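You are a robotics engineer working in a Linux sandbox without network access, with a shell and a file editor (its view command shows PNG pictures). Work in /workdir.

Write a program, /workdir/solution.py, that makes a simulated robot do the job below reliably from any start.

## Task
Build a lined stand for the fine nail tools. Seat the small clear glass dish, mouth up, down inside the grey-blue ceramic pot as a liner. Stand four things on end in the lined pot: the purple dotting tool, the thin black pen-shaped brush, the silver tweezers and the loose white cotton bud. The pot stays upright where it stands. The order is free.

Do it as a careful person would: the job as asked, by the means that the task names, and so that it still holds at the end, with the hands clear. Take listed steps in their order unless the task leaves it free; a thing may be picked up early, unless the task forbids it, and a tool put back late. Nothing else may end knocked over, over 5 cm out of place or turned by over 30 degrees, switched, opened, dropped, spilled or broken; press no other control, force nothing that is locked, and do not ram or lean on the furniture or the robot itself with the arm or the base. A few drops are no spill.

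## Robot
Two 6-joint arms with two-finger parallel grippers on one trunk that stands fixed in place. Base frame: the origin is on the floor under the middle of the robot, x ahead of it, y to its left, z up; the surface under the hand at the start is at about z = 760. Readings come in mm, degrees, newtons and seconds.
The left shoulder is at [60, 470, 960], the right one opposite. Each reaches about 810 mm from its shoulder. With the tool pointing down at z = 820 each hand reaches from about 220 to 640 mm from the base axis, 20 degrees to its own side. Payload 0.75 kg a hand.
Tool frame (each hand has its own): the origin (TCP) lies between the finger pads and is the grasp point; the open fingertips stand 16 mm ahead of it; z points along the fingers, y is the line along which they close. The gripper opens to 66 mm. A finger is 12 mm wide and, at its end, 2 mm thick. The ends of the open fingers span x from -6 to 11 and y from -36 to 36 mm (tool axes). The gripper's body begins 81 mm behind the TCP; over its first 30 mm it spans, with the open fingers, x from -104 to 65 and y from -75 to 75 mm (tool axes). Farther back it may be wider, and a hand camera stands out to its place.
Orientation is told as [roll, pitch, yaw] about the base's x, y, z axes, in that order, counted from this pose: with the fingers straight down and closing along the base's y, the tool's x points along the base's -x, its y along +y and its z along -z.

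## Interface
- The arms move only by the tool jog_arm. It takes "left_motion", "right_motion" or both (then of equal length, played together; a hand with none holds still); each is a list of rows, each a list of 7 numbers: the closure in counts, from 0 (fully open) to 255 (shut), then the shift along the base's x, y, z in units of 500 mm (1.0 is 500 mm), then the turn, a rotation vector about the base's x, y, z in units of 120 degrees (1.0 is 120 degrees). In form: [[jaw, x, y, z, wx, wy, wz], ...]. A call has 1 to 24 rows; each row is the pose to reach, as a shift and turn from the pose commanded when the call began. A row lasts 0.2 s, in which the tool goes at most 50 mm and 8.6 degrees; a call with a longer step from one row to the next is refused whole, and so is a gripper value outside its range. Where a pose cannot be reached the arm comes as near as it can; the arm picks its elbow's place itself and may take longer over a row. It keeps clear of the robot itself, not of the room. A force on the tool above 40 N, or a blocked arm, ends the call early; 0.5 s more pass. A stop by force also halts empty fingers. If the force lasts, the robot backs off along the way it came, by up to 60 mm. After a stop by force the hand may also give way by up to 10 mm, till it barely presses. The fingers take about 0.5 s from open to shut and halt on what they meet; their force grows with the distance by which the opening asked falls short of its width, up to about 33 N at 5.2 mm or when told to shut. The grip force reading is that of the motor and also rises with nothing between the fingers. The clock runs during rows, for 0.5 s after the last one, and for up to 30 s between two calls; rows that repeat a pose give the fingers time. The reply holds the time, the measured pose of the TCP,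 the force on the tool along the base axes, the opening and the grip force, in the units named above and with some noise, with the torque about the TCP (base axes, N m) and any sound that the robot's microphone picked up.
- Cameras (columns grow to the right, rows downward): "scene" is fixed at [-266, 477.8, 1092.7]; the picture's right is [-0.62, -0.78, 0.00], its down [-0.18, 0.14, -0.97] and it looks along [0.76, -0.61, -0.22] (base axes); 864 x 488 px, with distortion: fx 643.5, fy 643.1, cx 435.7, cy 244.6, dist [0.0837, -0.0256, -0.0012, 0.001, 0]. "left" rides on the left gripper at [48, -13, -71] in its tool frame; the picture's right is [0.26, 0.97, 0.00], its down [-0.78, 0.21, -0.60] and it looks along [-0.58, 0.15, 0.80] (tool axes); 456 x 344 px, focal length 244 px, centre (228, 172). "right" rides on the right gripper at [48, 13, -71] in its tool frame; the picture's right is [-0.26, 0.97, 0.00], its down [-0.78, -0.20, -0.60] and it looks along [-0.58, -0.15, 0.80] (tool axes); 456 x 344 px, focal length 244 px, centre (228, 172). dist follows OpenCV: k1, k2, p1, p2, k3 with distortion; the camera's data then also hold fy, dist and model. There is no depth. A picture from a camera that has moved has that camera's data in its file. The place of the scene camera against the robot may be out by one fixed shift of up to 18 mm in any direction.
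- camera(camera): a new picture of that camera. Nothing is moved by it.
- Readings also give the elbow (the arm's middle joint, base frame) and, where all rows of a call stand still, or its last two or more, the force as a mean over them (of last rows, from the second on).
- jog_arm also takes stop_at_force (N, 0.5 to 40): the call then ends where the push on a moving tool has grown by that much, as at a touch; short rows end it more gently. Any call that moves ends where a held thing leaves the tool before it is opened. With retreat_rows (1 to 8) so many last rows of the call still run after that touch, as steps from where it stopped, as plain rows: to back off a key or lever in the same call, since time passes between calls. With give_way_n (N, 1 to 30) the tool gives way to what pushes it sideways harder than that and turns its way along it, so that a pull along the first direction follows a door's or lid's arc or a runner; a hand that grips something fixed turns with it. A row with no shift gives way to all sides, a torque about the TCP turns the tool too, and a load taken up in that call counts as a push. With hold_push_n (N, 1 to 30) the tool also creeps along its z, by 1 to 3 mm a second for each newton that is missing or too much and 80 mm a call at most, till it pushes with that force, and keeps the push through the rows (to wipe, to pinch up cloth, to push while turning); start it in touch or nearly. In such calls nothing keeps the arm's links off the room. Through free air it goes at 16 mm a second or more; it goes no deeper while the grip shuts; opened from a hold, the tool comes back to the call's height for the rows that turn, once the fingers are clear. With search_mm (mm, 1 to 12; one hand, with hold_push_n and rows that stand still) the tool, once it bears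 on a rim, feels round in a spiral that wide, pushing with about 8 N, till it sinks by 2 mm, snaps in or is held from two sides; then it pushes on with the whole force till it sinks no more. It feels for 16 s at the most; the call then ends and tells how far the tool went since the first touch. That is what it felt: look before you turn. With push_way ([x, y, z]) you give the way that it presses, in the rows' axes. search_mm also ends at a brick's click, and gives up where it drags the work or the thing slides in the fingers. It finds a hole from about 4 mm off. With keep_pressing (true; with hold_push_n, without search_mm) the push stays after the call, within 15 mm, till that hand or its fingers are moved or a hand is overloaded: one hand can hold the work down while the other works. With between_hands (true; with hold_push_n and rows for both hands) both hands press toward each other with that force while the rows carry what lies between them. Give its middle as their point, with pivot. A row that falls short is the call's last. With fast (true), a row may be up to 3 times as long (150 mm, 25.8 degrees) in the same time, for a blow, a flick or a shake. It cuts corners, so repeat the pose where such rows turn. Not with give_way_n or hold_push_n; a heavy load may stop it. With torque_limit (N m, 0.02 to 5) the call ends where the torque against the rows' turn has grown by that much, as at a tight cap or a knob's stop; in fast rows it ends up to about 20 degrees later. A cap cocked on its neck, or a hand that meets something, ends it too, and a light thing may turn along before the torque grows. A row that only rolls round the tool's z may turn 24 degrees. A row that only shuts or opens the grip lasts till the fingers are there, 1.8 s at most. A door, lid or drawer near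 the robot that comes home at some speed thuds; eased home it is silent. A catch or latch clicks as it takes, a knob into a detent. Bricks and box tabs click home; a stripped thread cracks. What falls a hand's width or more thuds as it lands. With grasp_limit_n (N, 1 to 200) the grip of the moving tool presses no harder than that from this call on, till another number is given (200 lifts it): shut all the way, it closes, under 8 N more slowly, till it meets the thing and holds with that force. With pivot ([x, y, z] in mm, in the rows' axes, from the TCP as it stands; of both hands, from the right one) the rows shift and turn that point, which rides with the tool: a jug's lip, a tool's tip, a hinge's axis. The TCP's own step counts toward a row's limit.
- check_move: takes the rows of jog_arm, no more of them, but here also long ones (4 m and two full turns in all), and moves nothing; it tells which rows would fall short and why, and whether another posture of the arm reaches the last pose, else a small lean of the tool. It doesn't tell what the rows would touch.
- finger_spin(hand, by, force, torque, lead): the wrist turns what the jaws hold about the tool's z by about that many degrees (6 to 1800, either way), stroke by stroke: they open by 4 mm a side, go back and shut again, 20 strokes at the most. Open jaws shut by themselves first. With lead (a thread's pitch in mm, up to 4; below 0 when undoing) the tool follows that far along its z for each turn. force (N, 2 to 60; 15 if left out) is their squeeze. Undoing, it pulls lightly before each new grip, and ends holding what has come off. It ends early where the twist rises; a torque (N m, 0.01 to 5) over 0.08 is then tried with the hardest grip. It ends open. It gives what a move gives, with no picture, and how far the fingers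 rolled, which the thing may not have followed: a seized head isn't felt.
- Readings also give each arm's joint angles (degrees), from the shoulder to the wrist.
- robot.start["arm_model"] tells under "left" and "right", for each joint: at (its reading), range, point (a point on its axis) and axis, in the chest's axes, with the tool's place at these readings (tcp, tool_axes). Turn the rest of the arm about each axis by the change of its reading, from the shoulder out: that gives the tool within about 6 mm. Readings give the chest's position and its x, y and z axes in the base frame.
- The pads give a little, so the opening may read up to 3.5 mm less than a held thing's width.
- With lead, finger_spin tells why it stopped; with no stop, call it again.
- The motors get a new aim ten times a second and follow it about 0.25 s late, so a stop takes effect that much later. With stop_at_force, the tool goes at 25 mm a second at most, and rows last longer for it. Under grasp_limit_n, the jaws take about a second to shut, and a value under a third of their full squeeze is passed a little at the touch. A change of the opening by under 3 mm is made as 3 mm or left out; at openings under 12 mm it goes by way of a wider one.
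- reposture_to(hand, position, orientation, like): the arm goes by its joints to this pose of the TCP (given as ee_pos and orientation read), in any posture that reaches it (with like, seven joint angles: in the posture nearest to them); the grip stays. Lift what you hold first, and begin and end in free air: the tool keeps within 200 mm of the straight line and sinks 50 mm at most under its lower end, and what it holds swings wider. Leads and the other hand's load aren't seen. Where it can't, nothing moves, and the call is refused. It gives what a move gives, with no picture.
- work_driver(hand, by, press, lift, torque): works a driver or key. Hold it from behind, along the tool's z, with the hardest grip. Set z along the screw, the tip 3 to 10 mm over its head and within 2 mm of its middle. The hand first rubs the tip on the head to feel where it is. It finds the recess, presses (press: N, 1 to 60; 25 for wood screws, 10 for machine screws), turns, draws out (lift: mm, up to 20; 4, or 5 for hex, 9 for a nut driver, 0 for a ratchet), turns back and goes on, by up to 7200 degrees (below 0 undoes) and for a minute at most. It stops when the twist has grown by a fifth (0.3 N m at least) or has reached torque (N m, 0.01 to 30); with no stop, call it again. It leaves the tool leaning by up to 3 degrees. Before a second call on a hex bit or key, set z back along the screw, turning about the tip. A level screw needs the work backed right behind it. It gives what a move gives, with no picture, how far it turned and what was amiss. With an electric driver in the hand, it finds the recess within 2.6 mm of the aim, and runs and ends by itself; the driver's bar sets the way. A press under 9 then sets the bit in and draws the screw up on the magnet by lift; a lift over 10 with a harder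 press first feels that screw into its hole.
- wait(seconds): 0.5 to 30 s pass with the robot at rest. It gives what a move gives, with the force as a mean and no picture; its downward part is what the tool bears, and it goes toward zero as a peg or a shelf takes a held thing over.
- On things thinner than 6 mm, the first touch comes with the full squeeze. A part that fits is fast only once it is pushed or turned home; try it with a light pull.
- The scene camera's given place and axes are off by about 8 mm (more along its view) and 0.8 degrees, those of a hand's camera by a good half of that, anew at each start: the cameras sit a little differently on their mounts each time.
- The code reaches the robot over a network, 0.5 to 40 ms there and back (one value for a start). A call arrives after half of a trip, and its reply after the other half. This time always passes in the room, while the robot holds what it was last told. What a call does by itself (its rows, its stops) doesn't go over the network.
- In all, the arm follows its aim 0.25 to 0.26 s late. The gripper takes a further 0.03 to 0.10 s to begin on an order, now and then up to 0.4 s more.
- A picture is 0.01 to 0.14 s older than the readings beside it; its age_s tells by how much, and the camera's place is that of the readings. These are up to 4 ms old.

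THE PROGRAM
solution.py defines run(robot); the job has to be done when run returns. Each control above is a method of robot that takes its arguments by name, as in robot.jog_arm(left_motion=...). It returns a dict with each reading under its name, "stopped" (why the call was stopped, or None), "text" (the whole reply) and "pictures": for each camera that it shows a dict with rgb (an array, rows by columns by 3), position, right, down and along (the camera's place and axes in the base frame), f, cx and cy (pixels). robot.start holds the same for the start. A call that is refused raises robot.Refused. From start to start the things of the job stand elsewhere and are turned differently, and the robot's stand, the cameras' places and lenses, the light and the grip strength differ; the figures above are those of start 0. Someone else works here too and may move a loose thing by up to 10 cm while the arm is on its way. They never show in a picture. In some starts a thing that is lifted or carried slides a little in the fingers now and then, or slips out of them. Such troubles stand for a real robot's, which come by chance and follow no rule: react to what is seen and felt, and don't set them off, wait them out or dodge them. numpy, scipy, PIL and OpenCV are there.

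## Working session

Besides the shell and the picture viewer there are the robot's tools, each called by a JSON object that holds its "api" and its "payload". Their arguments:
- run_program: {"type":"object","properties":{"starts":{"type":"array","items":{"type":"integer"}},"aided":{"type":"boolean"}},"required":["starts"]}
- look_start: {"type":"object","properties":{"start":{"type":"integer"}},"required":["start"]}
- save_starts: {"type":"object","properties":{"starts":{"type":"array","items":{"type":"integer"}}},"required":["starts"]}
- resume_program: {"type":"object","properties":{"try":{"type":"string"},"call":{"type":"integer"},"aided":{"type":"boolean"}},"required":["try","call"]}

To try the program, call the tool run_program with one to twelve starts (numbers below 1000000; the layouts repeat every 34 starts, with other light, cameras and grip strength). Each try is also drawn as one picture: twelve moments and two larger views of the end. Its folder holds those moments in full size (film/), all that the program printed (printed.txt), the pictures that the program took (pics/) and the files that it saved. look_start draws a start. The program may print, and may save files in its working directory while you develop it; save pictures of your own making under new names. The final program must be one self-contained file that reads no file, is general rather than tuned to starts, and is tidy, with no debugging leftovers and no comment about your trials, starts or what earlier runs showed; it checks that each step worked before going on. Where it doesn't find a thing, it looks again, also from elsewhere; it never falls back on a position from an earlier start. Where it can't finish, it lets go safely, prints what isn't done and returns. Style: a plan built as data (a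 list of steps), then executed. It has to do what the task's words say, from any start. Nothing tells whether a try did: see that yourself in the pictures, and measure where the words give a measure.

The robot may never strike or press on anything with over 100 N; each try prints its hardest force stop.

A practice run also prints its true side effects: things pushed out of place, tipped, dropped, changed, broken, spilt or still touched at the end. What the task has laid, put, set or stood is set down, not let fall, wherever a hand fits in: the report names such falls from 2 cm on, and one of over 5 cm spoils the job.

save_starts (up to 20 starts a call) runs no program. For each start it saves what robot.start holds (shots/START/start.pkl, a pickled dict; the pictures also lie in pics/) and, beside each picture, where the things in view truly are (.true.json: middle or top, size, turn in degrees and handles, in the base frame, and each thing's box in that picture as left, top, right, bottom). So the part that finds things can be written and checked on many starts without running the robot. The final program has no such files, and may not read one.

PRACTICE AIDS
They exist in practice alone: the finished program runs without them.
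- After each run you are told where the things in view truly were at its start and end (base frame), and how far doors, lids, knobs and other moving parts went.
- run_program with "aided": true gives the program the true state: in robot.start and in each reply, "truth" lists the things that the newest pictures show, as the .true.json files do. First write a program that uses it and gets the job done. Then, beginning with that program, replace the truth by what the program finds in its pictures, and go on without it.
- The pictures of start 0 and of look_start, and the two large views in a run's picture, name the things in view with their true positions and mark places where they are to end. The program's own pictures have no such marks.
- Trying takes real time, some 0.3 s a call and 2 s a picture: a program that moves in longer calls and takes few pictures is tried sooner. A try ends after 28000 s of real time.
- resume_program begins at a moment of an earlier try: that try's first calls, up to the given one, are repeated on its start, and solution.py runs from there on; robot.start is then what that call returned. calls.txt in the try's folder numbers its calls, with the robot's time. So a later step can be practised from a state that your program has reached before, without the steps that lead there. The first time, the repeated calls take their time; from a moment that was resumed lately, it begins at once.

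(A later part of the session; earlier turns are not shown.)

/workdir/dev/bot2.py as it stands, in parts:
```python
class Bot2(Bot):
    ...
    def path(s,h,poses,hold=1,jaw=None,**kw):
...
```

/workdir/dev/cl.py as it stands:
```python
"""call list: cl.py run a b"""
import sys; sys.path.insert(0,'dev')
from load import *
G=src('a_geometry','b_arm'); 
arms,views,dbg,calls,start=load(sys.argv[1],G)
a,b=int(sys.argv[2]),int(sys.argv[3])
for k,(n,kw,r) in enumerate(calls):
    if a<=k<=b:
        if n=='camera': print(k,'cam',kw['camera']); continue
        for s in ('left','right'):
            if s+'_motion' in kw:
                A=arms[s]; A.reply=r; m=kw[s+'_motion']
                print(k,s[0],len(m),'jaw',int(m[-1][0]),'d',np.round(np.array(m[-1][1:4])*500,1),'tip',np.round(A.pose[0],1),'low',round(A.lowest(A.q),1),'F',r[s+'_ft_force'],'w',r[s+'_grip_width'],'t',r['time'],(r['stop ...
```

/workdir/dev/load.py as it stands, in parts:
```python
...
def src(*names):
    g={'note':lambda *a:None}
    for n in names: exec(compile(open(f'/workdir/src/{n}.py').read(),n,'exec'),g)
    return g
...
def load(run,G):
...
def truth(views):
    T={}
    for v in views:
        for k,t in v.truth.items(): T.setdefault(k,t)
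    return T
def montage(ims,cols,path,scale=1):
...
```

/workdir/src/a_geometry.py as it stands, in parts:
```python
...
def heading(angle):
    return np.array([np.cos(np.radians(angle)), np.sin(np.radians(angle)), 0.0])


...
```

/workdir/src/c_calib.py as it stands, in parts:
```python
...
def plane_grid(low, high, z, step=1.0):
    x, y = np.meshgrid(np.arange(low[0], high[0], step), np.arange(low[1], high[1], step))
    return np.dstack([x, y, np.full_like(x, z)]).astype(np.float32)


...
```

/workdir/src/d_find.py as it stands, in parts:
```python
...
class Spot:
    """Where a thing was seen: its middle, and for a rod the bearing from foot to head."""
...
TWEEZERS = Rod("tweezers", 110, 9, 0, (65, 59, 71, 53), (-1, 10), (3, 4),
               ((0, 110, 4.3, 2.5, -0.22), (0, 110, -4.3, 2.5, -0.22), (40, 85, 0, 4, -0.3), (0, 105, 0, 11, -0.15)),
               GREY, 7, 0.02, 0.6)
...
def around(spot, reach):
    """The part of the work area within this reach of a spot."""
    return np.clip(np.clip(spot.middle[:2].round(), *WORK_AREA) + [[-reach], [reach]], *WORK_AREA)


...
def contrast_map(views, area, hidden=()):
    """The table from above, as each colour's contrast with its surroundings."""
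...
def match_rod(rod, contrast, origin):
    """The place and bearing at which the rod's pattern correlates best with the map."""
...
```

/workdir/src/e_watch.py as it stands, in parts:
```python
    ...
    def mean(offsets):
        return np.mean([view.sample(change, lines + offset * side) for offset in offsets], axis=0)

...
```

{"api": "run_program", "payload": {"starts": [4,5,9,10,11,13,14,15], "aided": true}}

```text
start 4: the program ran to its end; ended at 588 s after 348 calls; force stops 1, the hardest at 40 N; side effects: none; picture: runs/012_start4/film.png
truly, at the start (base frame, mm): glass dish middle [433.0, -162.0, 774.0], turned 62.0 degrees; tool pot middle [554.0, -11.0, 795.0], turned -150.0 degrees; dotting tool middle [483.0, 57.0, 764.0], turned -90.0 degrees; clean-up brush middle [440.0, 68.0, 764.0], turned -90.0 degrees; decal tweezers middle [339.0, -190.0, 765.0], turned -94.0 degrees; cotton bud middle [440.0, -90.0, 762.0], turned 0.0 degrees; tweezers arm middle [344.0, -184.0, 764.0], turned to -0.0 degrees (shut 0.0, open 4.0)
truly, at the end (base frame, mm): tool pot middle [551.0, -13.0, 795.0], turned -148.0 degrees; dotting tool middle [556.0, -34.0, 828.0], turned -18.0 degrees; clean-up brush middle [572.0, -23.0, 831.0], turned -22.0 degrees; decal tweezers middle [571.0, -13.0, 821.0], turned -32.0 degrees; polish brush cap middle [670.0, -380.0, 798.0], turned -59.0 degrees; polish brush cap middle [665.0, -315.0, 798.0], turned -101.0 degrees; polish brush cap middle [655.0, -255.0, 798.0], turned -115.0 degrees; gel polish bottle middle [670.0, -380.0, 783.0], turned -59.0 degrees
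truly, parts that move: tweezers arm turns from 0 (shut) to 4 (open) degrees: -0 at the start, -0 to 4.2 on the way, -0 at the end; jelly stamper head slides from 0 (shut) to 4 (open) mm: -0 at the start, -0 to -0 on the way, -0 at the end; dispenser lid turns from 0 (shut) to 125 (open) degrees: 0 at the start, 0 to 0 on the way, 0 at the end
Trouble: the right arm was stopped: stopped in row 2 (right hand): the force on the tool passed its limit at 40 N (the readings are from after the stop); the commanded pose is now the measured one
Done: the lined pot holds all four things.

start 5: the program ran to its end; ended at 443 s after 261 calls; force stops 0; side effects: none; picture: runs/012_start5/film.png
truly, at the start (base frame, mm): glass dish middle [311.0, -24.0, 774.0], turned -165.0 degrees; tool pot middle [408.0, 45.0, 795.0], turned -177.0 degrees; dotting tool middle [383.0, 157.0, 764.0], turned -90.0 degrees; clean-up brush middle [340.0, 167.0, 764.0], turned -90.0 degrees; decal tweezers middle [462.0, -107.0, 765.0], turned 69.0 degrees; cotton bud middle [340.0, 10.0, 762.0], turned 0.0 degrees; tweezers arm middle [455.0, -111.0, 764.0], turned to -0.0 degrees (shut 0.0, open 4.0); polish brush cap middle [555.0, -155.0, 798.0], turned -115.0 degrees; polish brush cap middle [565.0, -215.0, 798.0], turned -101.0 degrees; silver stamping polish middle [555.0, -65.0, 785.0], turned -80.0 degrees; practice nail on the grey stand middle [533.0, 215.0, 778.0], turned -78.0 degrees; blue stamping polish middle [555.0, -155.0, 783.0], turned -115.0 degrees; practice nail on the white stand middle [540.0, 270.0, 778.0], turned -95.0 degrees; white stamping polish middle [565.0, -215.0, 783.0], turned -101.0 degrees; polish brush cap middle [570.0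, -280.0, 798.0], turned -59.0 degrees; polish brush cap middle [625.0, -160.0, 798.0], turned -87.0 degrees
truly, at the end (base frame, mm): tool pot middle [408.0, 45.0, 795.0], turned -177.0 degrees; dotting tool middle [422.0, 40.0, 832.0], turned 9.0 degrees; clean-up brush middle [430.0, 37.0, 830.0], turned -13.0 degrees; decal tweezers middle [423.0, 51.0, 824.0], turned -144.0 degrees; cotton bud middle [420.0, 46.0, 805.0], turned 20.0 degrees; polish brush cap middle [570.0, -280.0, 798.0], turned -59.0 degrees; polish brush cap middle [565.0, -215.0, 798.0], turned -101.0 degrees; gel polish bottle middle [570.0, -280.0, 783.0], turned -59.0 degrees; practice nail on the grey stand middle [533.0, 215.0, 778.0], turned -78.0 degrees; white stamping polish middle [565.0, -215.0, 783.0], turned -101.0 degrees; polish brush cap middle [555.0, -155.0, 798.0], turned -115.0 degrees; tweezers arm middle [428.0, 49.0, 830.0], turned to -0.0 degrees (shut 0.0, open 4.0); polish brush cap middle [635.0, -220.0, 798.0], turned -73.0 degrees
truly, parts that move: tweezers arm turns from 0 (shut) to 4 (open) degrees: -0 at the start, -0 to 4.2 on the way, -0 at the end; jelly stamper head slides from 0 (shut) to 4 (open) mm: -0 at the start, -0 to -0 on the way, -0 at the end; sticky roll turns from 0 (shut) to 360 (open) degrees: -0 at the start, -0 to -0 on the way, -0 at the end
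Done: the lined pot holds all four things.

start 9: the program ran to its end; ended at 633 s after 381 calls; force stops 0; side effects: none; picture: runs/012_start9/film.png
truly, at the start (base frame, mm): glass dish middle [462.0, 57.0, 774.0], turned 129.0 degrees; tool pot middle [447.0, 147.0, 795.0], turned 133.0 degrees; dotting tool middle [383.0, 157.0, 764.0], turned -90.0 degrees; clean-up brush middle [340.0, 167.0, 764.0], turned -90.0 degrees; decal tweezers middle [339.0, -150.0, 765.0], turned 123.0 degrees; cotton bud middle [340.0, 10.0, 762.0], turned 0.0 degrees; tweezers arm middle [338.0, -158.0, 764.0], turned to -0.0 degrees (shut 0.0, open 4.0); practice nail on the grey stand middle [533.0, 215.0, 778.0], turned -78.0 degrees; practice nail on the white stand middle [540.0, 270.0, 778.0], turned -95.0 degrees; polish brush cap middle [555.0, -155.0, 798.0], turned -115.0 degrees; practice nail on the pink stand middle [550.0, 355.0, 777.0], turned -86.0 degrees; practice nail on the black stand middle [600.0, 275.0, 778.0], turned -104.0 degrees; silver stamping polish middle [555.0, -65.0, 785.0], turned -80.0 degrees; polish brush cap middle [565.0, -215.0, 798.0], turned -101.0 degrees; blue stamping polish middle [555.0, -155.0, 783.0], turned -115.0 degrees; practice nail on the yellow stand middle [555.0, 415.0, 777.0], turned -68.0 degrees
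truly, at the end (base frame, mm): glass dish middle [442.0, 149.0, 780.0], turned 133.0 degrees; tool pot middle [447.0, 147.0, 795.0], turned 133.0 degrees; dotting tool middle [460.0, 132.0, 826.0], turned -35.0 degrees; clean-up brush middle [468.0, 144.0, 832.0], turned 0.0 degrees; decal tweezers middle [339.0, -150.0, 765.0], turned 123.0 degrees; cotton bud middle [462.0, 147.0, 808.0], turned -65.0 degrees; polish brush cap middle [570.0, -280.0, 798.0], turned -59.0 degrees; tweezers arm middle [338.0, -158.0, 764.0], turned to -0.0 degrees (shut 0.0, open 4.0); polish brush cap middle [565.0, -215.0, 798.0], turned -101.0 degrees; gel polish bottle middle [570.0, -280.0, 783.0], turned -59.0 degrees; white stamping polish middle [565.0, -215.0, 783.0], turned -101.0 degrees; polish brush cap middle [555.0, -155.0, 798.0], turned -115.0 degrees
truly, parts that move: tweezers arm turns from 0 (shut) to 4 (open) degrees: -0 at the start, -0 to -0 on the way, -0 at the end; jelly stamper head slides from 0 (shut) to 4 (open) mm: -0 at the start, -0 to -0 on the way, -0 at the end; sticky roll turns from 0 (shut) to 360 (open) degrees: -0 at the start, -0 to -0 on the way, -0 at the end
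Trouble: the left camera cannot be brought to look at [ 341. -146.  764.]
Trouble: the left camera cannot be brought to look at [ 342. -147.  764.]
Trouble: the left camera cannot be brought to look at [ 342. -147.  764.]
Trouble: the left camera cannot be brought to look at [ 341. -146.  764.]
Trouble: the left camera cannot be brought to look at [ 341. -146.  764.]
Not done: stand the tweezers in the pot

start 10: the program ran to its end; ended at 465 s after 272 calls; force stops 0; side effects: none; picture: runs/012_start10/film.png
truly, at the start (base frame, mm): glass dish middle [455.0, 14.0, 774.0], turned -177.0 degrees; tool pot middle [447.0, 148.0, 795.0], turned 139.0 degrees; dotting tool middle [383.0, 157.0, 764.0], turned -90.0 degrees; clean-up brush middle [340.0, 168.0, 764.0], turned -90.0 degrees; decal tweezers middle [287.0, -45.0, 765.0], turned -51.0 degrees; cotton bud middle [340.0, 10.0, 762.0], turned 0.0 degrees; tweezers arm middle [287.0, -37.0, 764.0], turned to -0.0 degrees (shut 0.0, open 4.0); polish brush cap middle [555.0, -155.0, 798.0], turned -115.0 degrees; silver stamping polish middle [555.0, -65.0, 785.0], turned -80.0 degrees; polish brush cap middle [565.0, -215.0, 798.0], turned -101.0 degrees; blue stamping polish middle [555.0, -155.0, 783.0], turned -115.0 degrees; white stamping polish middle [565.0, -215.0, 783.0], turned -101.0 degrees; polish brush cap middle [625.0, -160.0, 798.0], turned -87.0 degrees; practice nail on the grey stand middle [533.0, 215.0, 778.0], turned -78.0 degrees; practice nail on the white stand middle [540.0, 270.0, 778.0], turned -95.0 degrees; polish brush cap middle [570.0, -280.0, 798.0], turned -59.0 degrees
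truly, at the end (base frame, mm): glass dish middle [442.0, 149.0, 780.0], turned -165.0 degrees; tool pot middle [447.0, 148.0, 795.0], turned 139.0 degrees; dotting tool middle [461.0, 141.0, 828.0], turned -21.0 degrees; clean-up brush middle [463.0, 133.0, 828.0], turned -19.0 degrees; decal tweezers middle [464.0, 147.0, 819.0], turned -20.0 degrees; cotton bud middle [458.0, 145.0, 805.0], turned -62.0 degrees; polish brush cap middle [570.0, -280.0, 798.0], turned -59.0 degrees; tweezers arm middle [458.0, 152.0, 816.0], turned to -0.0 degrees (shut 0.0, open 4.0); practice nail on the white stand middle [540.0, 270.0, 778.0], turned -95.0 degrees; polish brush cap middle [565.0, -215.0, 798.0], turned -101.0 degrees; gel polish bottle middle [570.0, -280.0, 783.0], turned -59.0 degrees; practice nail on the grey stand middle [533.0, 215.0, 778.0], turned -78.0 degrees; white stamping polish middle [565.0, -215.0, 783.0], turned -101.0 degrees; practice nail on the black stand middle [600.0, 275.0, 778.0], turned -104.0 degrees; polish brush cap middle [555.0, -155.0, 798.0], turned -115.0 degrees; polish brush cap middle [635.0, -220.0, 798.0], turned -73.0 degrees
truly, parts that move: tweezers arm turns from 0 (shut) to 4 (open) degrees: -0 at the start, -0 to 4.2 on the way, -0 at the end; jelly stamper head slides from 0 (shut) to 4 (open) mm: -0 at the start, -0 to -0 on the way, -0 at the end
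Done: the lined pot holds all four things.

start 11: the program ran to its end; ended at 628 s after 386 calls; force stops 0; side effects: none; picture: runs/012_start11/film.png
truly, at the start (base frame, mm): glass dish middle [409.0, 7.0, 774.0], turned -61.0 degrees; tool pot middle [445.0, 162.0, 795.0], turned -4.0 degrees; dotting tool middle [383.0, 157.0, 764.0], turned -90.0 degrees; clean-up brush middle [340.0, 168.0, 764.0], turned -90.0 degrees; decal tweezers middle [373.0, -141.0, 765.0], turned -32.0 degrees; cotton bud middle [340.0, 10.0, 762.0], turned 0.0 degrees; tweezers arm middle [370.0, -134.0, 764.0], turned to -0.0 degrees (shut 0.0, open 4.0); polish brush cap middle [555.0, -155.0, 798.0], turned -115.0 degrees; silver stamping polish middle [555.0, -65.0, 785.0], turned -80.0 degrees; polish brush cap middle [565.0, -215.0, 798.0], turned -101.0 degrees; blue stamping polish middle [555.0, -155.0, 783.0], turned -115.0 degrees; white stamping polish middle [565.0, -215.0, 783.0], turned -101.0 degrees; polish brush cap middle [625.0, -160.0, 798.0], turned -87.0 degrees; polish brush cap middle [570.0, -280.0, 798.0], turned -59.0 degrees; black stamping polish middle [625.0, -160.0, 783.0], turned -87.0 degrees; polish brush cap middle [635.0, -220.0, 798.0], turned -73.0 degrees
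truly, at the end (base frame, mm): glass dish middle [441.0, 164.0, 780.0], turned -56.0 degrees; tool pot middle [445.0, 162.0, 795.0], turned -5.0 degrees; dotting tool middle [465.0, 170.0, 828.0], turned 2.0 degrees; clean-up brush middle [465.0, 162.0, 831.0], turned -6.0 degrees; decal tweezers middle [456.0, 147.0, 818.0], turned -33.0 degrees; polish brush cap middle [570.0, -280.0, 798.0], turned -59.0 degrees; practice nail on the yellow stand middle [555.0, 415.0, 777.0], turned -68.0 degrees; practice nail on the pink stand middle [550.0, 355.0, 777.0], turned -86.0 degrees; tweezers arm middle [450.0, 152.0, 816.0], turned to -0.0 degrees (shut 0.0, open 4.0); practice nail on the white stand middle [540.0, 270.0, 778.0], turned -95.0 degrees; polish brush cap middle [565.0, -215.0, 798.0], turned -101.0 degrees; gel polish bottle middle [570.0, -280.0, 783.0], turned -59.0 degrees; practice nail on the grey stand middle [533.0, 215.0, 778.0], turned -78.0 degrees; white stamping polish middle [565.0, -215.0, 783.0], turned -101.0 degrees; practice nail on the green stand middle [610.0, 355.0, 777.0], turned -77.0 degrees; polish brush cap middle [555.0, -155.0, 798.0], turned -115.0 degrees
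truly, parts that move: tweezers arm turns from 0 (shut) to 4 (open) degrees: -0 at the start, -0 to 4.2 on the way, -0 at the end; jelly stamper head slides from 0 (shut) to 4 (open) mm: -0 at the start, -0 to -0 on the way, -0 at the end
The cotton bud is hard to see in the pot, but it is nowhere on the table.
The dotting tool is hard to see in the pot, but it is nowhere on the table.
Done: the lined pot holds all four things.

start 13: the program ran to its end; ended at 458 s after 271 calls; force stops 0; side effects: none; picture: runs/012_start13/film.png
truly, at the start (base frame, mm): glass dish middle [495.0, -67.0, 774.0], turned -17.0 degrees; tool pot middle [500.0, 61.0, 795.0], turned 111.0 degrees; dotting tool middle [433.0, 207.0, 764.0], turned -90.0 degrees; clean-up brush middle [390.0, 217.0, 764.0], turned -90.0 degrees; decal tweezers middle [420.0, -170.0, 765.0], turned -68.0 degrees; cotton bud middle [390.0, 60.0, 762.0], turned 0.0 degrees; tweezers arm middle [422.0, -162.0, 764.0], turned to -0.0 degrees (shut 0.0, open 4.0); polish brush cap middle [605.0, -105.0, 798.0], turned -115.0 degrees; polish brush cap middle [615.0, -165.0, 798.0], turned -101.0 degrees; blue stamping polish middle [605.0, -105.0, 783.0], turned -115.0 degrees; polish brush cap middle [620.0, -230.0, 798.0], turned -59.0 degrees; white stamping polish middle [615.0, -165.0, 783.0], turned -101.0 degrees; silver stamping polish middle [605.0, -15.0, 785.0], turned -80.0 degrees; gel polish bottle middle [620.0, -230.0, 783.0], turned -59.0 degrees; polish brush cap middle [675.0, -110.0, 798.0], turned -87.0 degrees; polish brush cap middle [685.0, -170.0, 798.0], turned -73.0 degrees
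truly, at the end (base frame, mm): tool pot middle [500.0, 60.0, 795.0], turned 111.0 degrees; dotting tool middle [518.0, 74.0, 829.0], turned -19.0 degrees; clean-up brush middle [523.0, 54.0, 832.0], turned 15.0 degrees; decal tweezers middle [519.0, 61.0, 822.0], turned 28.0 degrees; cotton bud middle [519.0, 57.0, 808.0], turned -39.0 degrees; practice nail on the pink stand middle [600.0, 405.0, 777.0], turned -86.0 degrees; practice nail on the white stand middle [590.0, 320.0, 778.0], turned -95.0 degrees; practice nail on the yellow stand middle [605.0, 465.0, 777.0], turned -68.0 degrees; polish brush cap middle [620.0, -230.0, 798.0], turned -59.0 degrees; practice nail on the grey stand middle [583.0, 265.0, 778.0], turned -78.0 degrees; gel polish bottle middle [620.0, -230.0, 783.0], turned -59.0 degrees
truly, parts that move: tweezers arm turns from 0 (shut) to 4 (open) degrees: -0 at the start, -0 to 4.2 on the way, -0 at the end; jelly stamper head slides from 0 (shut) to 4 (open) mm: -0 at the start, -0 to -0 on the way, -0 at the end; mixer power key slides from 0 (shut) to 2 (open) mm: -0 at the start, -0 to -0 on the way, -0 at the end; mixer cup slides from 0 (shut) to 3 (open) mm: -0 at the start, -0 to -0 on the way, -0 at the end
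Done: the lined pot holds all four things.

start 14: the program ran to its end; ended at 453 s after 263 calls; force stops 0; side effects: none; picture: runs/012_start14/film.png
truly, at the start (base frame, mm): glass dish middle [380.0, -1.0, 774.0], turned 95.0 degrees; tool pot middle [445.0, 109.0, 795.0], turned -162.0 degrees; dotting tool middle [383.0, 157.0, 764.0], turned -90.0 degrees; clean-up brush middle [340.0, 168.0, 764.0], turned -90.0 degrees; decal tweezers middle [382.0, -157.0, 765.0], turned 150.0 degrees; cotton bud middle [340.0, 10.0, 762.0], turned 0.0 degrees; tweezers arm middle [385.0, -165.0, 764.0], turned to -0.0 degrees (shut 0.0, open 4.0); practice nail on the grey stand middle [533.0, 215.0, 778.0], turned -78.0 degrees; practice nail on the white stand middle [540.0, 270.0, 778.0], turned -95.0 degrees; polish brush cap middle [555.0, -155.0, 798.0], turned -115.0 degrees; practice nail on the pink stand middle [550.0, 355.0, 777.0], turned -86.0 degrees; practice nail on the black stand middle [600.0, 275.0, 778.0], turned -104.0 degrees; polish brush cap middle [565.0, -215.0, 798.0], turned -101.0 degrees; silver stamping polish middle [555.0, -65.0, 785.0], turned -80.0 degrees; blue stamping polish middle [555.0, -155.0, 783.0], turned -115.0 degrees; polish brush cap middle [641.0, 86.0, 770.0], turned 32.0 degrees
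truly, at the end (base frame, mm): tool pot middle [445.0, 109.0, 795.0], turned -163.0 degrees; dotting tool middle [459.0, 107.0, 829.0], turned -21.0 degrees; clean-up brush middle [465.0, 96.0, 832.0], turned 16.0 degrees; decal tweezers middle [464.0, 104.0, 819.0], turned -15.0 degrees; cotton bud middle [461.0, 110.0, 807.0], turned -133.0 degrees; polish brush cap middle [570.0, -280.0, 798.0], turned -59.0 degrees; polish brush cap middle [565.0, -215.0, 798.0], turned -101.0 degrees; gel polish bottle middle [570.0, -280.0, 783.0], turned -59.0 degrees; practice nail on the grey stand middle [533.0, 215.0, 778.0], turned -78.0 degrees; tweezers arm middle [457.0, 106.0, 817.0], turned to -0.0 degrees (shut 0.0, open 4.0); white stamping polish middle [565.0, -215.0, 783.0], turned -101.0 degrees; polish brush cap middle [555.0, -155.0, 798.0], turned -115.0 degrees; polish brush cap middle [635.0, -220.0, 798.0], turned -73.0 degrees; blue stamping polish middle [555.0, -155.0, 783.0], turned -115.0 degrees
truly, parts that move: tweezers arm turns from 0 (shut) to 4 (open) degrees: -0 at the start, -0 to 4.2 on the way, -0 at the end; jelly stamper head slides from 0 (shut) to 4 (open) mm: -0 at the start, -0 to -0 on the way, -0 at the end; sticky roll turns from 0 (shut) to 360 (open) degrees: -0 at the start, -0 to -0 on the way, -0 at the end
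Done: the lined pot holds all four things.

start 15: the program ran to its end; ended at 504 s after 301 calls; force stops 0; side effects: none; picture: runs/012_start15/film.png
truly, at the start (base frame, mm): glass dish middle [397.0, 20.0, 774.0], turned -127.0 degrees; tool pot middle [457.0, 131.0, 795.0], turned 37.0 degrees; dotting tool middle [383.0, 157.0, 764.0], turned -90.0 degrees; clean-up brush middle [340.0, 168.0, 764.0], turned -90.0 degrees; decal tweezers middle [451.0, -157.0, 765.0], turned -38.0 degrees; cotton bud middle [340.0, 10.0, 762.0], turned 0.0 degrees; tweezers arm middle [450.0, -149.0, 764.0], turned to -0.0 degrees (shut 0.0, open 4.0); polish brush cap middle [555.0, -155.0, 798.0], turned -115.0 degrees; silver stamping polish middle [555.0, -65.0, 785.0], turned -80.0 degrees; polish brush cap middle [565.0, -215.0, 798.0], turned -101.0 degrees; blue stamping polish middle [555.0, -155.0, 783.0], turned -115.0 degrees; practice nail on the grey stand middle [533.0, 215.0, 778.0], turned -78.0 degrees; white stamping polish middle [565.0, -215.0, 783.0], turned -101.0 degrees; practice nail on the white stand middle [540.0, 270.0, 778.0], turned -95.0 degrees; polish brush cap middle [570.0, -280.0, 798.0], turned -59.0 degrees; polish brush cap middle [625.0, -160.0, 798.0], turned -87.0 degrees
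truly, at the end (base frame, mm): tool pot middle [457.0, 131.0, 795.0], turned 37.0 degrees; dotting tool middle [472.0, 132.0, 830.0], turned -27.0 degrees; clean-up brush middle [477.0, 126.0, 827.0], turned 61.0 degrees; decal tweezers middle [475.0, 137.0, 821.0], turned -5.0 degrees; polish brush cap middle [570.0, -280.0, 798.0], turned -59.0 degrees; tweezers arm middle [470.0, 141.0, 817.0], turned to -0.0 degrees (shut 0.0, open 4.0); polish brush cap middle [565.0, -215.0, 798.0], turned -101.0 degrees; gel polish bottle middle [570.0, -280.0, 783.0], turned -59.0 degrees; practice nail on the grey stand middle [533.0, 215.0, 778.0], turned -78.0 degrees; white stamping polish middle [565.0, -215.0, 783.0], turned -101.0 degrees; polish brush cap middle [555.0, -155.0, 798.0], turned -115.0 degrees; polish brush cap middle [635.0, -220.0, 798.0], turned -73.0 degrees; blue stamping polish middle [555.0, -155.0, 783.0], turned -115.0 degrees
truly, parts that move: tweezers arm turns from 0 (shut) to 4 (open) degrees: -0 at the start, -0 to 4.2 on the way, -0 at the end; jelly stamper head slides from 0 (shut) to 4 (open) mm: -0 at the start, -0 to -0 on the way, -0 at the end; sticky roll turns from 0 (shut) to 360 (open) degrees: -0 at the start, -0 to -0 on the way, -0 at the end
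The cotton bud is hard to see in the pot, but it is nowhere on the table.
Done: the lined pot holds all four things.
```

```bash
cd /workdir; python dev/sm.py runs/012_start{4,5,9,10,11,13,14,15} | cut -c1-230
```

```text
012_start4 sv .49,.49,.94,.87,.86,.78 
  #62 gla R0 s0.50/1 d0.5,0.6,F5 g3.9 p0/0.39 pi0,0,-1,-1/0.49 <<Trouble: the right arm was stopped: stopped in row 2 (right hand): the force on the tool p>> put 
  #97 gla R0 s0.51/5 d0.7,1.1,F5 g3.9 p1/0.39 pi0,1,-1,-3/0.48 in1.6,-2.6@-19 li0.40,0.56,0° 
  #139 cot R0 s0.80/1 d1.8,0.9,F3 g2.1 p3/0.33 h2/0°/10 in2.8,3.9@785 st6 
  #176 twe R5 s- SEARCH 
  #222 twe R5 s0.66/13 
  #226 twe R5 s0.60/16 
  #229 twe R5 s0.74/5 d4.4,1.3,F2 g1.2 p1/0.32 h5/2°/45 in1.4,2.7@780 st18 
  #264 bru L0 s0.83/1 d2.7,1.9,F3 g6.9 p2/0.26 h1/0°/60 in0.5,-1.2@780 st22 
  #305 dot L0 s0.95/0 d3.4,3.6,F3 g6.9 p2/0.28 h1/3°/46 in1.0,0.6@780 st14
  END pot4 gl4,780/0 co20,808/20 de20,821/86 cl23,831/155 do22,828/148
012_start5 sv .58,.49,.95,.87,.80,.70 
  #62 gla L0 s0.51/1 d1.0,-0.5,F5 g3.9 p1/0.39 pi0,-1,-1,0/0.42 in1.0,-0.4@-26 li0.57,0.71,0° 
  #104 cot R0 s0.79/1 d0.3,1.1,F6 g1.5 p1/0.34 h2/-2°/42 in2.2,-0.8@786 st11 
  #143 twe R5 s0.84/2 d3.0,1.1,F2 g0.0 p1/0.32 h1/3°/59 in1.2,2.9@780 st14 
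  #183 bru L1 s0.83/0 d0.4,1.0,F1 g6.3 p0/0.34 h4/0°/58 in0.8,1.5@780 st18 
  #222 dot L0 s0.94/1 d3.6,2.4,F2 g7.0 p1/0.36 h4/0°/70 in2.0,-3.0@780 st18
  END pot0 gl5,780/0 co12,805/30 de16,824/67 cl23,830/151 do15,832/158
012_start9 sv .55,.52,.95,.86,.81,.78 
  #62 gla L0 s0.54/0 d1.6,-1.6,F4 g3.8 p0/0.34 pi3,-3,1,2/0.42 in1.5,-0.8@-26 li0.59,0.75,0° 
  #103 cot L0 s0.75/0 d2.0,0.8,F2 g1.3 p0/0.35 h1/-2°/28 in0.5,0.2@788 st9 
  #141 twe L6 <<Trouble: the left camera cannot be brought to look at [ 341. -146.  764.]>> SEARCH 
  #182 twe L6 <<Trouble: the left camera cannot be brought to look at [ 342. -147.  764.]>> SEARCH 
  #222 twe L6 <<Trouble: the left camera cannot be brought to look at [ 342. -147.  764.]>> SEARCH 
  #262 twe L6 <<Trouble: the left camera cannot be brought to look at [ 341. -146.  764.]>> SEARCH 
  #302 twe L6 <<Trouble: the left camera cannot be brought to look at [ 341. -146.  764.]>> 
  #304 bru L0 s0.78/1 d1.1,0.7,F0 g7.0 p1/0.35 h4/0°/74 in0.7,1.1@780 st38 
  #340 dot L3 s0.94/1 d1.4,0.9,F2 g7.0 p1/0.35 h5/-3°/40 in0.4,0.6@780 st15 <<Not done: stand the tweezers in the pot>>
  END pot0 gl5,780/0 co15,808/155 de316,765/2 cl21,832/158 do20,826/145
012_start10 sv .57,.50,.94,.86,.85,.79 
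  #62 gla L0 s0.56/1 d0.9,0.3,F6 g3.8 p1/0.31 pi0,-2,1,2/0.38 in1.4,-0.1@-26 li0.61,0.72,0° 
  #103 cot L0 s0.80/0 d0.2,1.7,F3 g1.9 p0/0.34 h1/0°/32 in0.6,0.7@787 st10 
  #141 twe R0 s0.77/23 
  #146 twe L3 s0.78/24 
  #152 twe R0 s0.79/1 d1.0,1.3,F2 g1.0 p0/0.36 h5/0°/48 in1.5,3.6@780 st32 
  #192 bru L1 s0.82/1 d0.9,1.6,F0 g7.0 p1/0.29 h4/0°/73 in0.4,0.8@780 st27 
  #231 dot L3 s0.94/0 d1.0,2.1,F2 g7.0 p0/0.31 h4/0°/51 in0.7,0.1@780 st20
  END pot0 gl5,780/0 co11,805/151 de17,819/73 cl22,828/148 do16,828/149
012_start11 sv .56,.54,.95,.89,.82,.72 
  #62 gla L0 s0.38/91 
  #67 gla L0 s- SEARCH 
  #108 gla L0 s0.56/0 d0.3,-0.8,F4 g3.6 p1/0.30 pi3,-2,1,1/0.45 in0.9,-1.7@-27 li0.60,0.74,0° 
  #150 cot L0 s0.83/1 d2.1,2.2,F2 g1.8 p2/0.32 h0/2°/33 in1.9,0.7@787 st5 SEARCH <<The cotton bud is hard to see in the pot, but it is nowhere on the table.>> 
  #228 twe R0 s0.79/1 d1.0,0.6,F3 g0.9 p1/0.31 h1/3°/47 in0.5,1.1@780 st11 
  #264 bru L0 s0.84/1 d0.8,1.8,F1 g6.9 p1/0.29 h3/0°/66 in0.7,0.4@780 st22 
  #305 dot L6 s0.94/0 d1.9,1.5,F2 g6.3 p2/0.32 h2/0°/46 in1.6,-1.8@780 st3 SEARCH <<The dotting tool is hard to see in the pot, but it is nowhere on the table.>>
  END pot0 gl4,780/0 co16,808/155 de19,818/86 cl20,831/155 do22,828/148
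012_start13 sv .54,.47,.95,.84,.82,.82 
  #62 gla R0 s0.51/0 GONE 
  #70 gla R0 s0.50/95 
  #74 gla L0 s0.60/1 d1.0,-0.2,F3 g4.0 p0/0.38 pi0,-1,-1,0/0.33 in0.8,0.1@-27 li0.50,0.55,0° 
  #119 cot L0 s0.78/1 d3.2,1.9,F2 g0.7 p1/0.35 h3/0°/34 in2.9,0.3@789 st10 
  #155 twe R0 s0.78/2 d0.3,1.2,F5 g1.1 p0/0.38 h7/-3°/41 in0.9,0.4@780 st18 
  #193 bru L0 s0.81/1 d1.7,1.4,F3 g6.8 p0/0.29 h5/-2°/47 in0.4,-0.0@780 st32 
  #232 dot L0 s0.94/0 d1.8,1.3,F0 g6.8 p0/0.31 h4/0°/75 in0.9,-1.5@780 st11
  END pot1 gl5,780/0 co19,808/160 de19,822/59 cl24,832/156 do23,829/151
012_start14 sv .54,.51,.95,.85,.81,.66 
  #62 gla L0 s0.43/85 
  #67 gla L2 s0.44/0 d0.7,-2.3,F4 g4.1 p1/0.37 pi0,-1,-1,0/0.39 in0.7,-0.4@-27 li0.59,0.74,0° 
  #105 cot L0 s0.80/0 d0.4,0.1,F3 g1.7 p0/0.35 h1/2°/37 in0.5,-0.3@788 st6 
  #143 twe R0 s0.77/2 d1.7,0.8,F3 g0.9 p1/0.34 h2/4°/47 in0.5,-0.9@780 st16 
  #182 bru L1 s0.81/0 d1.4,0.2,F4 g7.0 p1/0.35 h4/2°/75 in1.2,-0.4@780 st34 
  #223 dot L0 s0.94/0 d2.4,-0.1,F4 g7.0 p1/0.39 h2/0°/69 in0.8,3.2@780 st29
  END pot0 gl5,780/0 co16,807/157 de20,819/89 cl24,832/156 do14,829/151
012_start15 sv .56,.53,.94,.86,.80,.74 
  #62 gla L0 s0.51/0 d0.9,0.0,F4 g3.9 p0/0.35 pi0,1,1,7/0.39 in0.9,1.2@-21 li0.54,0.74,0° 
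  #104 cot L0 s0.80/2 d0.7,0.5,F1 g1.0 p0/0.32 h7/-4°/30 in0.3,-0.9@789 st4 SEARCH <<The cotton bud is hard to see in the pot, but it is nowhere on the table.>> 
  #181 twe R2 s0.78/1 d1.0,0.9,F6 g1.0 p1/0.39 h6/-3°/38 in1.6,-1.2@780 st16 
  #219 bru L0 s0.82/1 d2.3,0.8,F1 g7.0 p3/0.21 h2/-2°/61 in0.6,2.2@780 st15 
  #260 dot L0 s0.94/1 d0.5,0.0,F3 g7.0 p0/0.33 h2/0°/55 in0.3,0.3@780 st19
  END pot0 gl5,780/0 co16,807/158 de19,821/62 cl21,827/146 do15,830/151
```

```bash
cd /workdir; python dev/cl.py runs/012_start4 78 93 | cut -c1-150; python dev/tl.py runs/012_start4 | cut -c1-300;  python dev/tl.py runs/012_start4 84 127 179 225 228 232
```

```text
78 l 20 jaw 0 d [ 243.  -299.8 -118.2] tip [539.6 108.9 902. ] low 897.9 F [-22.0, 11.2, -2.2] w 66.0 t 143.7 
79 l 1 jaw 0 d [0. 0. 0.] tip [539.7 108.8 902.1] low 898.0 F [-20.0, 10.4, -2.7] w 66.0 t 144.4 
80 l 1 jaw 0 d [0. 0. 0.] tip [539.7 108.7 902.1] low 898.0 F [-19.3, 9.4, -1.2] w 66.0 t 145.1 
81 cam left
82 r 8 jaw 255 d [68.7 65.   2.7] tip [562.7  -1.1 881.3] low 879.8 F [-26.6, -26.0, -4.1] w 3.6 t 147.3 
83 cam right
84 r 2 jaw 255 d [-3.  -2.9 10.1] tip [558.5  -5.  866.9] low 865.4 F [-13.9, -13.3, -2.6] w 3.9 t 148.9 stopped in row 2 (right hand): the force on t
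85 l 20 jaw 0 d [-239.7  296.1  117.1] tip [ 303.4  407.7 1030.4] low 1029.6 F [12.8, -3.2, 3.3] w 66.0 t 156.7 
86 l 1 jaw 0 d [0. 0. 0.] tip [ 303.2  407.7 1030.3] low 1029.5 F [11.1, -3.2, 2.4] w 66.0 t 157.4 
87 r 20 jaw 255 d [-169.9   -3.6   11.8] tip [381.3 -10.8 868.8] low 868.1 F [15.7, 22.5, -2.1] w 3.9 t 162.1 
88 r 8 jaw 255 d [-30.7 -11.3 -79.7] tip [349.5 -20.6 813.9] low 813.6 F [3.4, 5.6, 4.9] w 3.9 t 164.2 
89 r 6 jaw 255 d [ 3.7  3.8 -3.9] tip [349.4 -19.3 790.9] low 790.5 F [11.6, 18.1, -3.3] w 3.9 t 165.9 
90 r 3 jaw 255 d [ -2.1  -1.9 -21. ] tip [349.1 -18.6 786.4] low 786.0 F [-3.5, -5.2, 3.8] w 3.9 t 167.0 
91 r 4 jaw 255 d [ 3.6  4.6 -7.1] tip [352.  -14.8 779.4] low 778.9 F [-11.8, -18.5, 4.8] w 3.9 t 168.3 
92 r 1 jaw 255 d [1.8 2.3 6.9] tip [353.7 -14.2 780.4] low 779.9 F [-8.3, -13.2, 0.5] w 3.9 t 169.0 
93 r 3 jaw 193 d [0. 0. 0.] tip [353.9 -13.3 781.3] low 779.9 F [-8.3, -11.2, 0.8] w 15.9 t 170.3 
tool pot 3:554,-11,795/0 135:551,-13,795/0
glass dish 3:433,-162,774/0 75:433,-163,797/1 81:488,-73,870/34 83:557,-8,867/36 101:356,4,774/0 112:354,2,793/1 117:489,-70,874/39 119:558,-9,865/37 127:554,-10,793/36 135:552,-9,780/0
dotting tool 3:483,57,764/90 322:481,60,782/90 328:505,1,916/168 330:515,1,925/170 332:562,-9,924/170 338:556,-7,843/173 342:556,-34,828/148
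clean-up brush 3:440,68,764/90 279:442,67,764/90 281:439,69,784/90 288:508,-8,915/168 290:520,-5,927/170 292:565,-14,922/170 298:563,-14,841/170 302:573,-22,832/158
decal tweezers 3:339,-190,765/2 241:346,-190,764/2 243:344,-179,793/6 248:524,-58,876/71 250:526,-20,912/77 252:568,2,919/78 258:568,-6,838/79 262:569,-13,821/65 298:571,-12,821/82 338:571,-12,821/86
cotton bud 3:440,-90,762/90 154:438,-89,785/90 160:553,-97,864/10 162:551,-60,887/12 164:573,-12,898/10 170:567,-6,826/10 174:571,-6,809/15 262:569,-7,808/21 338:570,-5,808/20
stops [(84, '(right hand): the force on the tool passed its limit ')]
[127, 225, 228]
```

View /workdir/dev/m0.png

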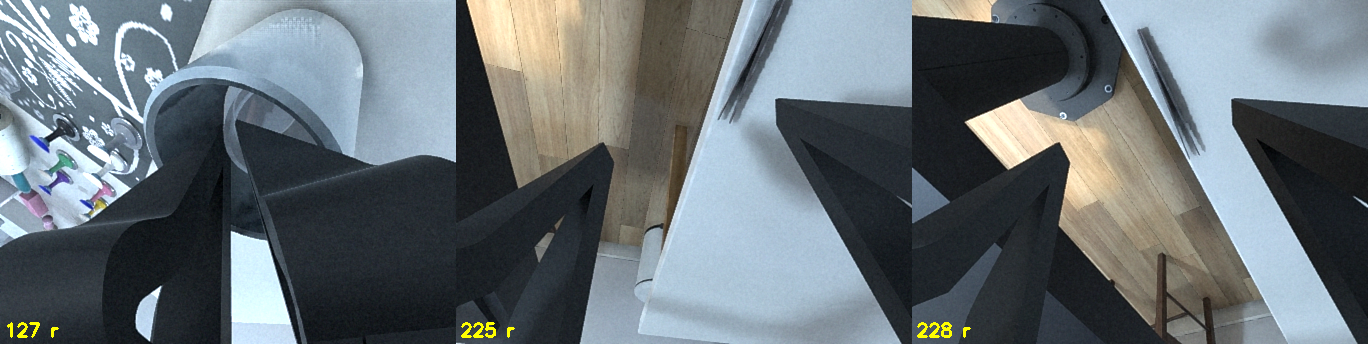

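```bash
cd /workdir; cat > /tmp/t.py <<'EOF'
import sys,json,glob; sys.path.insert(0,'dev')
from load import *
G=src('a_geometry','b_arm'); R=[]
for run in glob.glob('runs/012*')+glob.glob('runs/009*'):
    start,calls,dbg=pickle.load(open(f'{run}/rec.pkl','rb'))
    ch={n:G['Chain'](start['arm_model'][n],start['chest position']) for n in('left','right')}
    for k,(n,kw,r) in enumerate(calls):
        for s in('left','right'):
            if s+'_motion' in kw:
                q=r[s+'_joint angles']; R.append((q[3]-ch[s].kink,q[5],np.linalg.norm(r[s+'_ft_force'])))
                if r['stopped']: print(run,k,np.round(R[-1]))
R=np.array(R)
for lo,hi in((0,12),(12,16),(16,20),(20,24),(24,30),(30,40),(40,60),(60,200)):
    m=(R[:,0]>=lo)&(R[:,0]<hi)
    if m.any(): print('elbow',lo,hi,m.sum(),np.round(np.percentile(R[m,2],[50,90,100])))
for lo,hi in((0,16),(16,22),(22,30),(30,200)):
    m=(R[:,1]>=lo)&(R[:,1]<hi)&(R[:,0]>30)
    if m.any(): print('wrist',lo,hi,m.sum(),np.round(np.percentile(R[m,2],[50,90,100])))
EOF
python /tmp/t.py; for r in runs/008* runs/009* runs/012*; do python dev/tl.py $r | sed -n 2p | cut -d' ' -f3-5 | tr '\n' ' '; echo ${r:9}; done | awk '{split($2,a,","); if (a[3] ~ /^774/) print}'
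```

```text
runs/012_start4 84 [25. 59. 19.]
runs/009_start33 160 [96. 38.  7.]
runs/009_start31 242 [99. 34.  9.]
elbow 0 12 4 [5. 7. 7.]
elbow 16 20 3 [10. 25. 28.]
elbow 20 24 13 [19. 35. 37.]
elbow 24 30 55 [26. 34. 37.]
elbow 30 40 219 [26. 31. 35.]
elbow 40 60 840 [18. 25. 32.]
elbow 60 200 2077 [13. 19. 26.]
wrist 16 22 4 [14. 18. 19.]
wrist 22 30 149 [11. 22. 28.]
wrist 30 200 2983 [13. 23. 35.]
4:377,9,774/0 71:391,-73,774/0 103:391,-76,775/1 start1
3:413,-118,774/0 68:434,-169,774/0 86:434,-169,796/1 start31
3:441,-85,774/0 70:396,-37,774/0 88:396,-37,791/0 start8
3:409,7,774/0 66:458,67,774/0 124:455,69,796/2 start11
3:495,-67,774/0 69:416,-17,774/0 92:413,-13,793/1 start13
3:380,-1,774/0 66:365,-84,774/0 80:363,-82,796/2 start14
3:462,57,774/0 75:459,60,774/1 77:462,58,799/0 start9
```

```bash
cd /workdir; cat > dev/tw.py <<'EOF'
import sys,time,glob; sys.path.insert(0,'dev')
from load import *
G=src('a_geometry','b_arm','c_calib','d_find','e_plan'); globals().update({k:v for k,v in G.items() if k[0]!='_'})
data=[]
for run in sorted(glob.glob('runs/008*')+glob.glob('runs/009*')+glob.glob('runs/012*')):
  arms,views,dbg,calls,start=load(run,G)
  t=truth(views)['decal tweezers']; sp=Spot(np.array(t['centre'],float),t['yaw'],1); area=around(sp,150)
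  data.append((run[5:]+' sv',sp,area,contrast_map(views[:18],area)))
  for kind,k,m in dbg['marks']:
    if kind=='close' and m['thing']=='tweezers':
      v=[v for v in views if v.k==k][0]
      t=v.truth.get('decal tweezers',t); sp=Spot(np.array(t['centre'],float),t['yaw'],1)
      data.append((run[5:]+f' {k}',sp,area,contrast_map([v],area)))
pickle.dump([(n,s.middle,s.angle,a,c) for n,s,a,c in data],open('dev/tw.pkl','wb'))
EOF
python dev/tw.py; cat > dev/tw2.py <<'EOF'
import sys,time,glob; sys.path.insert(0,'dev')
from load import *
G=src('a_geometry','b_arm','c_calib','d_find','e_plan'); globals().update({k:v for k,v in G.items() if k[0]!='_'})
ims=[]
for n,mid,ang,area,c in pickle.load(open('dev/tw.pkl','rb')):
    s=match_rod(TWEEZERS,c.copy(),area[0])
    al,ac=np.meshgrid(np.arange(-75,75,.5),np.arange(-18,18,.5))
    P=mid+al[...,None]*heading(ang)+ac[...,None]*heading(ang+90)
    im=ndimage.map_coordinates(c.mean(axis=2),[P[...,1]-area[0,1],P[...,0]-area[0,0]],order=1)
    im=np.dstack([np.clip(170+im*220,0,255).astype(np.uint8)]*3).copy()
    d=s.middle-mid; da=(s.angle-ang+180)%360-180
    cv2.putText(im,f'{n[9:]} {s.score:.2f} {d@heading(ang):.0f},{d@heading(ang+90):.0f} {da:.0f}',(2,11),0,0.4,(255,0,0),1); ims.append(im)
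montage(ims,4,'dev/m0.png')
EOF
python dev/tw2.py
```

```text
(no output)
```

View /workdir/dev/m0.png

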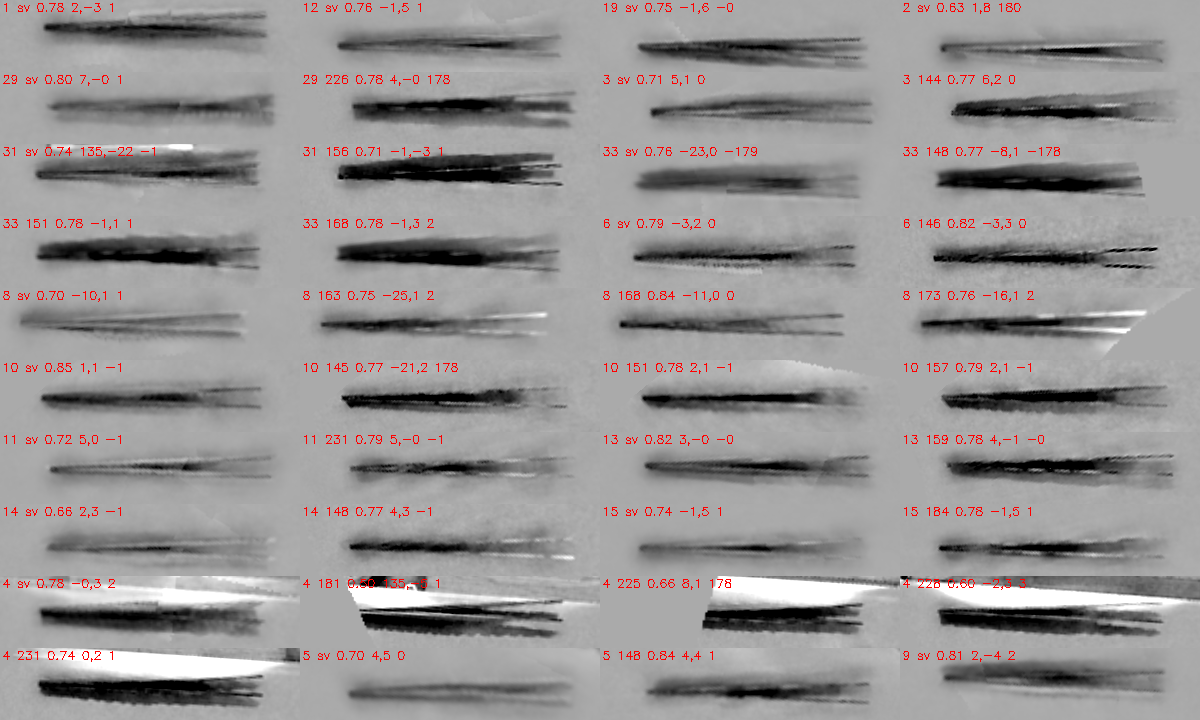

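```bash
cd /workdir; cat > /tmp/t.py <<'EOF'
import sys,time,glob; sys.path.insert(0,'dev')
from load import *
G=src('a_geometry','b_arm','c_calib','d_find','e_plan'); globals().update({k:v for k,v in G.items() if k[0]!='_'})
D=pickle.load(open('dev/tw.pkl','rb'))
try: S=pickle.load(open('/tmp/S.pkl','rb'))
except: 
    S=[]
    for n,mid,ang,area,c in D:
        c=c.copy(); c[np.hypot(*(plane_grid(*area,0)-mid)[...,:2].transpose(2,0,1))>90]=0
        s=match_rod(TWEEZERS,c,area[0]); S.append((s.middle,s.angle))
    pickle.dump(S,open('/tmp/S.pkl','wb'))
def ends(rod,spot,contrast,origin,tau):
    along,across=np.meshgrid(np.arange(-100,101.),np.arange(-10,11.))
    P=spot.middle+along[...,None]*heading(spot.angle)+across[...,None]*heading(spot.angle+90)
    strip=ndimage.map_coordinates(contrast.mean(axis=2),[P[...,1]-origin[1],P[...,0]-origin[0]],order=1)
    strip=ndimage.uniform_filter1d(strip,5,axis=1)
    detail=np.abs(strip-ndimage.gaussian_filter1d(strip,2,axis=0))[3:-3].max(axis=0)
    ev=np.log(detail+tau)
    box=np.convolve(ev,np.ones(int(rod.length)),'same')
    k=70+np.argmax(box[70:131]); 
    dark=strip[8:13].mean(axis=0)
    flip=dark[k-52:k-25].mean()>dark[k+25:k+52].mean()
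    return Spot(spot.middle+(k-100.5)*heading(spot.angle),spot.angle+180*flip,spot.score)
for tau in (0.003,0.01,0.03):
  o=[]
  for (n,mid,ang,area,c),(m,a) in zip(D,S):
    s=ends(TWEEZERS,Spot(m,a,1),c,area[0],tau)
    o.append(('\n'+n[9:-3]+':' if 'sv' in n and tau==0.01 else '|' if 'sv' in n else '')+f'{(s.middle-mid)@heading(ang):.0f}'+('F' if heading(s.angle)@heading(ang)<0 else ''))
  print(tau,' '.join(o).replace('\n',' |'))
EOF
python /tmp/t.py; python - <<'EOF'
import pickle
s,c,d=pickle.load(open('/workdir/runs/012_start4/rec.pkl','rb'))
for k in (223,224): print(c[k][2]['text'][:420].replace('\n',' '))
EOF
```

```text
0.003 |1 |-2 |-1 |-1F |4F 6 |5 3 |-3 -0 |-3 -6 -2 -2 |-3 -2 |-9 -10 -11 -10 |-1 -0 -2 1 |4 4 |2 5 |2 5 |-2 -2 |-1 0 29 -0 1 |3 4 |1
0.01  |1:1  |12:-2  |19:-1  |2:-1F  |29:4F 6  |3:5 3  |31:-3 -0  |33:-3 -6 -2 -2  |6:-3 -2  |8:-9 -10 -11 -10  |10:-1 -0 -2 1  |11:4 4  |13:2 5  |14:2 5  |15:-2 -2  |4:-1 0 29 -0 1  |5:3 4  |9:1
0.03 |1 |-2 |-1 |-1F |4F 6 |5 3 |-3 -0 |-3 -6 -2 -2 |-3 -2 |-9 -10 -11 -10 |-1 -0 -2 1 |4 4 |2 5 |2 5 |-2 -2 |-1 0 29 -0 1 |3 4 |1
time: 387.7 left_ee_pos: [299.7, 410.3, 1040.4] left_orientation: [0.4, -1.0, 1.2] left_ft_force: [2.9, -0.8, 0.7] left_mean force: [2.9, -1.22, -0.15] left_wrist_torque: [-0.03, 0.07, 0.0] left_grip_width: 66.0 left_gripper_force: 0.0 left_joint angles: [14.5, -21.6, 0.0, 115.6, -0.6, 85.3, 15.7] left_elbow: [6.9, 484.0, 1261.1] right_ee_pos: [304.3, -212.1, 865.4] right_orientation: [-1.5, -2.0, -59.2] right_ft_for
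time: 388.4 left_ee_pos: [299.7, 410.3, 1040.4] left_orientation: [0.4, -1.0, 1.2] left_ft_force: [2.9, -0.3, 0.0] left_mean force: [3.14, -0.67, -0.11] left_wrist_torque: [0.0, 0.04, 0.03] left_grip_width: 66.0 left_gripper_force: 0.0 left_joint angles: [14.5, -21.6, 0.0, 115.6, -0.6, 85.3, 15.7] left_elbow: [6.9, 484.0, 1261.1] right_ee_pos: [304.2, -212.2, 865.4] right_orientation: [-1.5, -2.0, -59.2] right_ft_for
```

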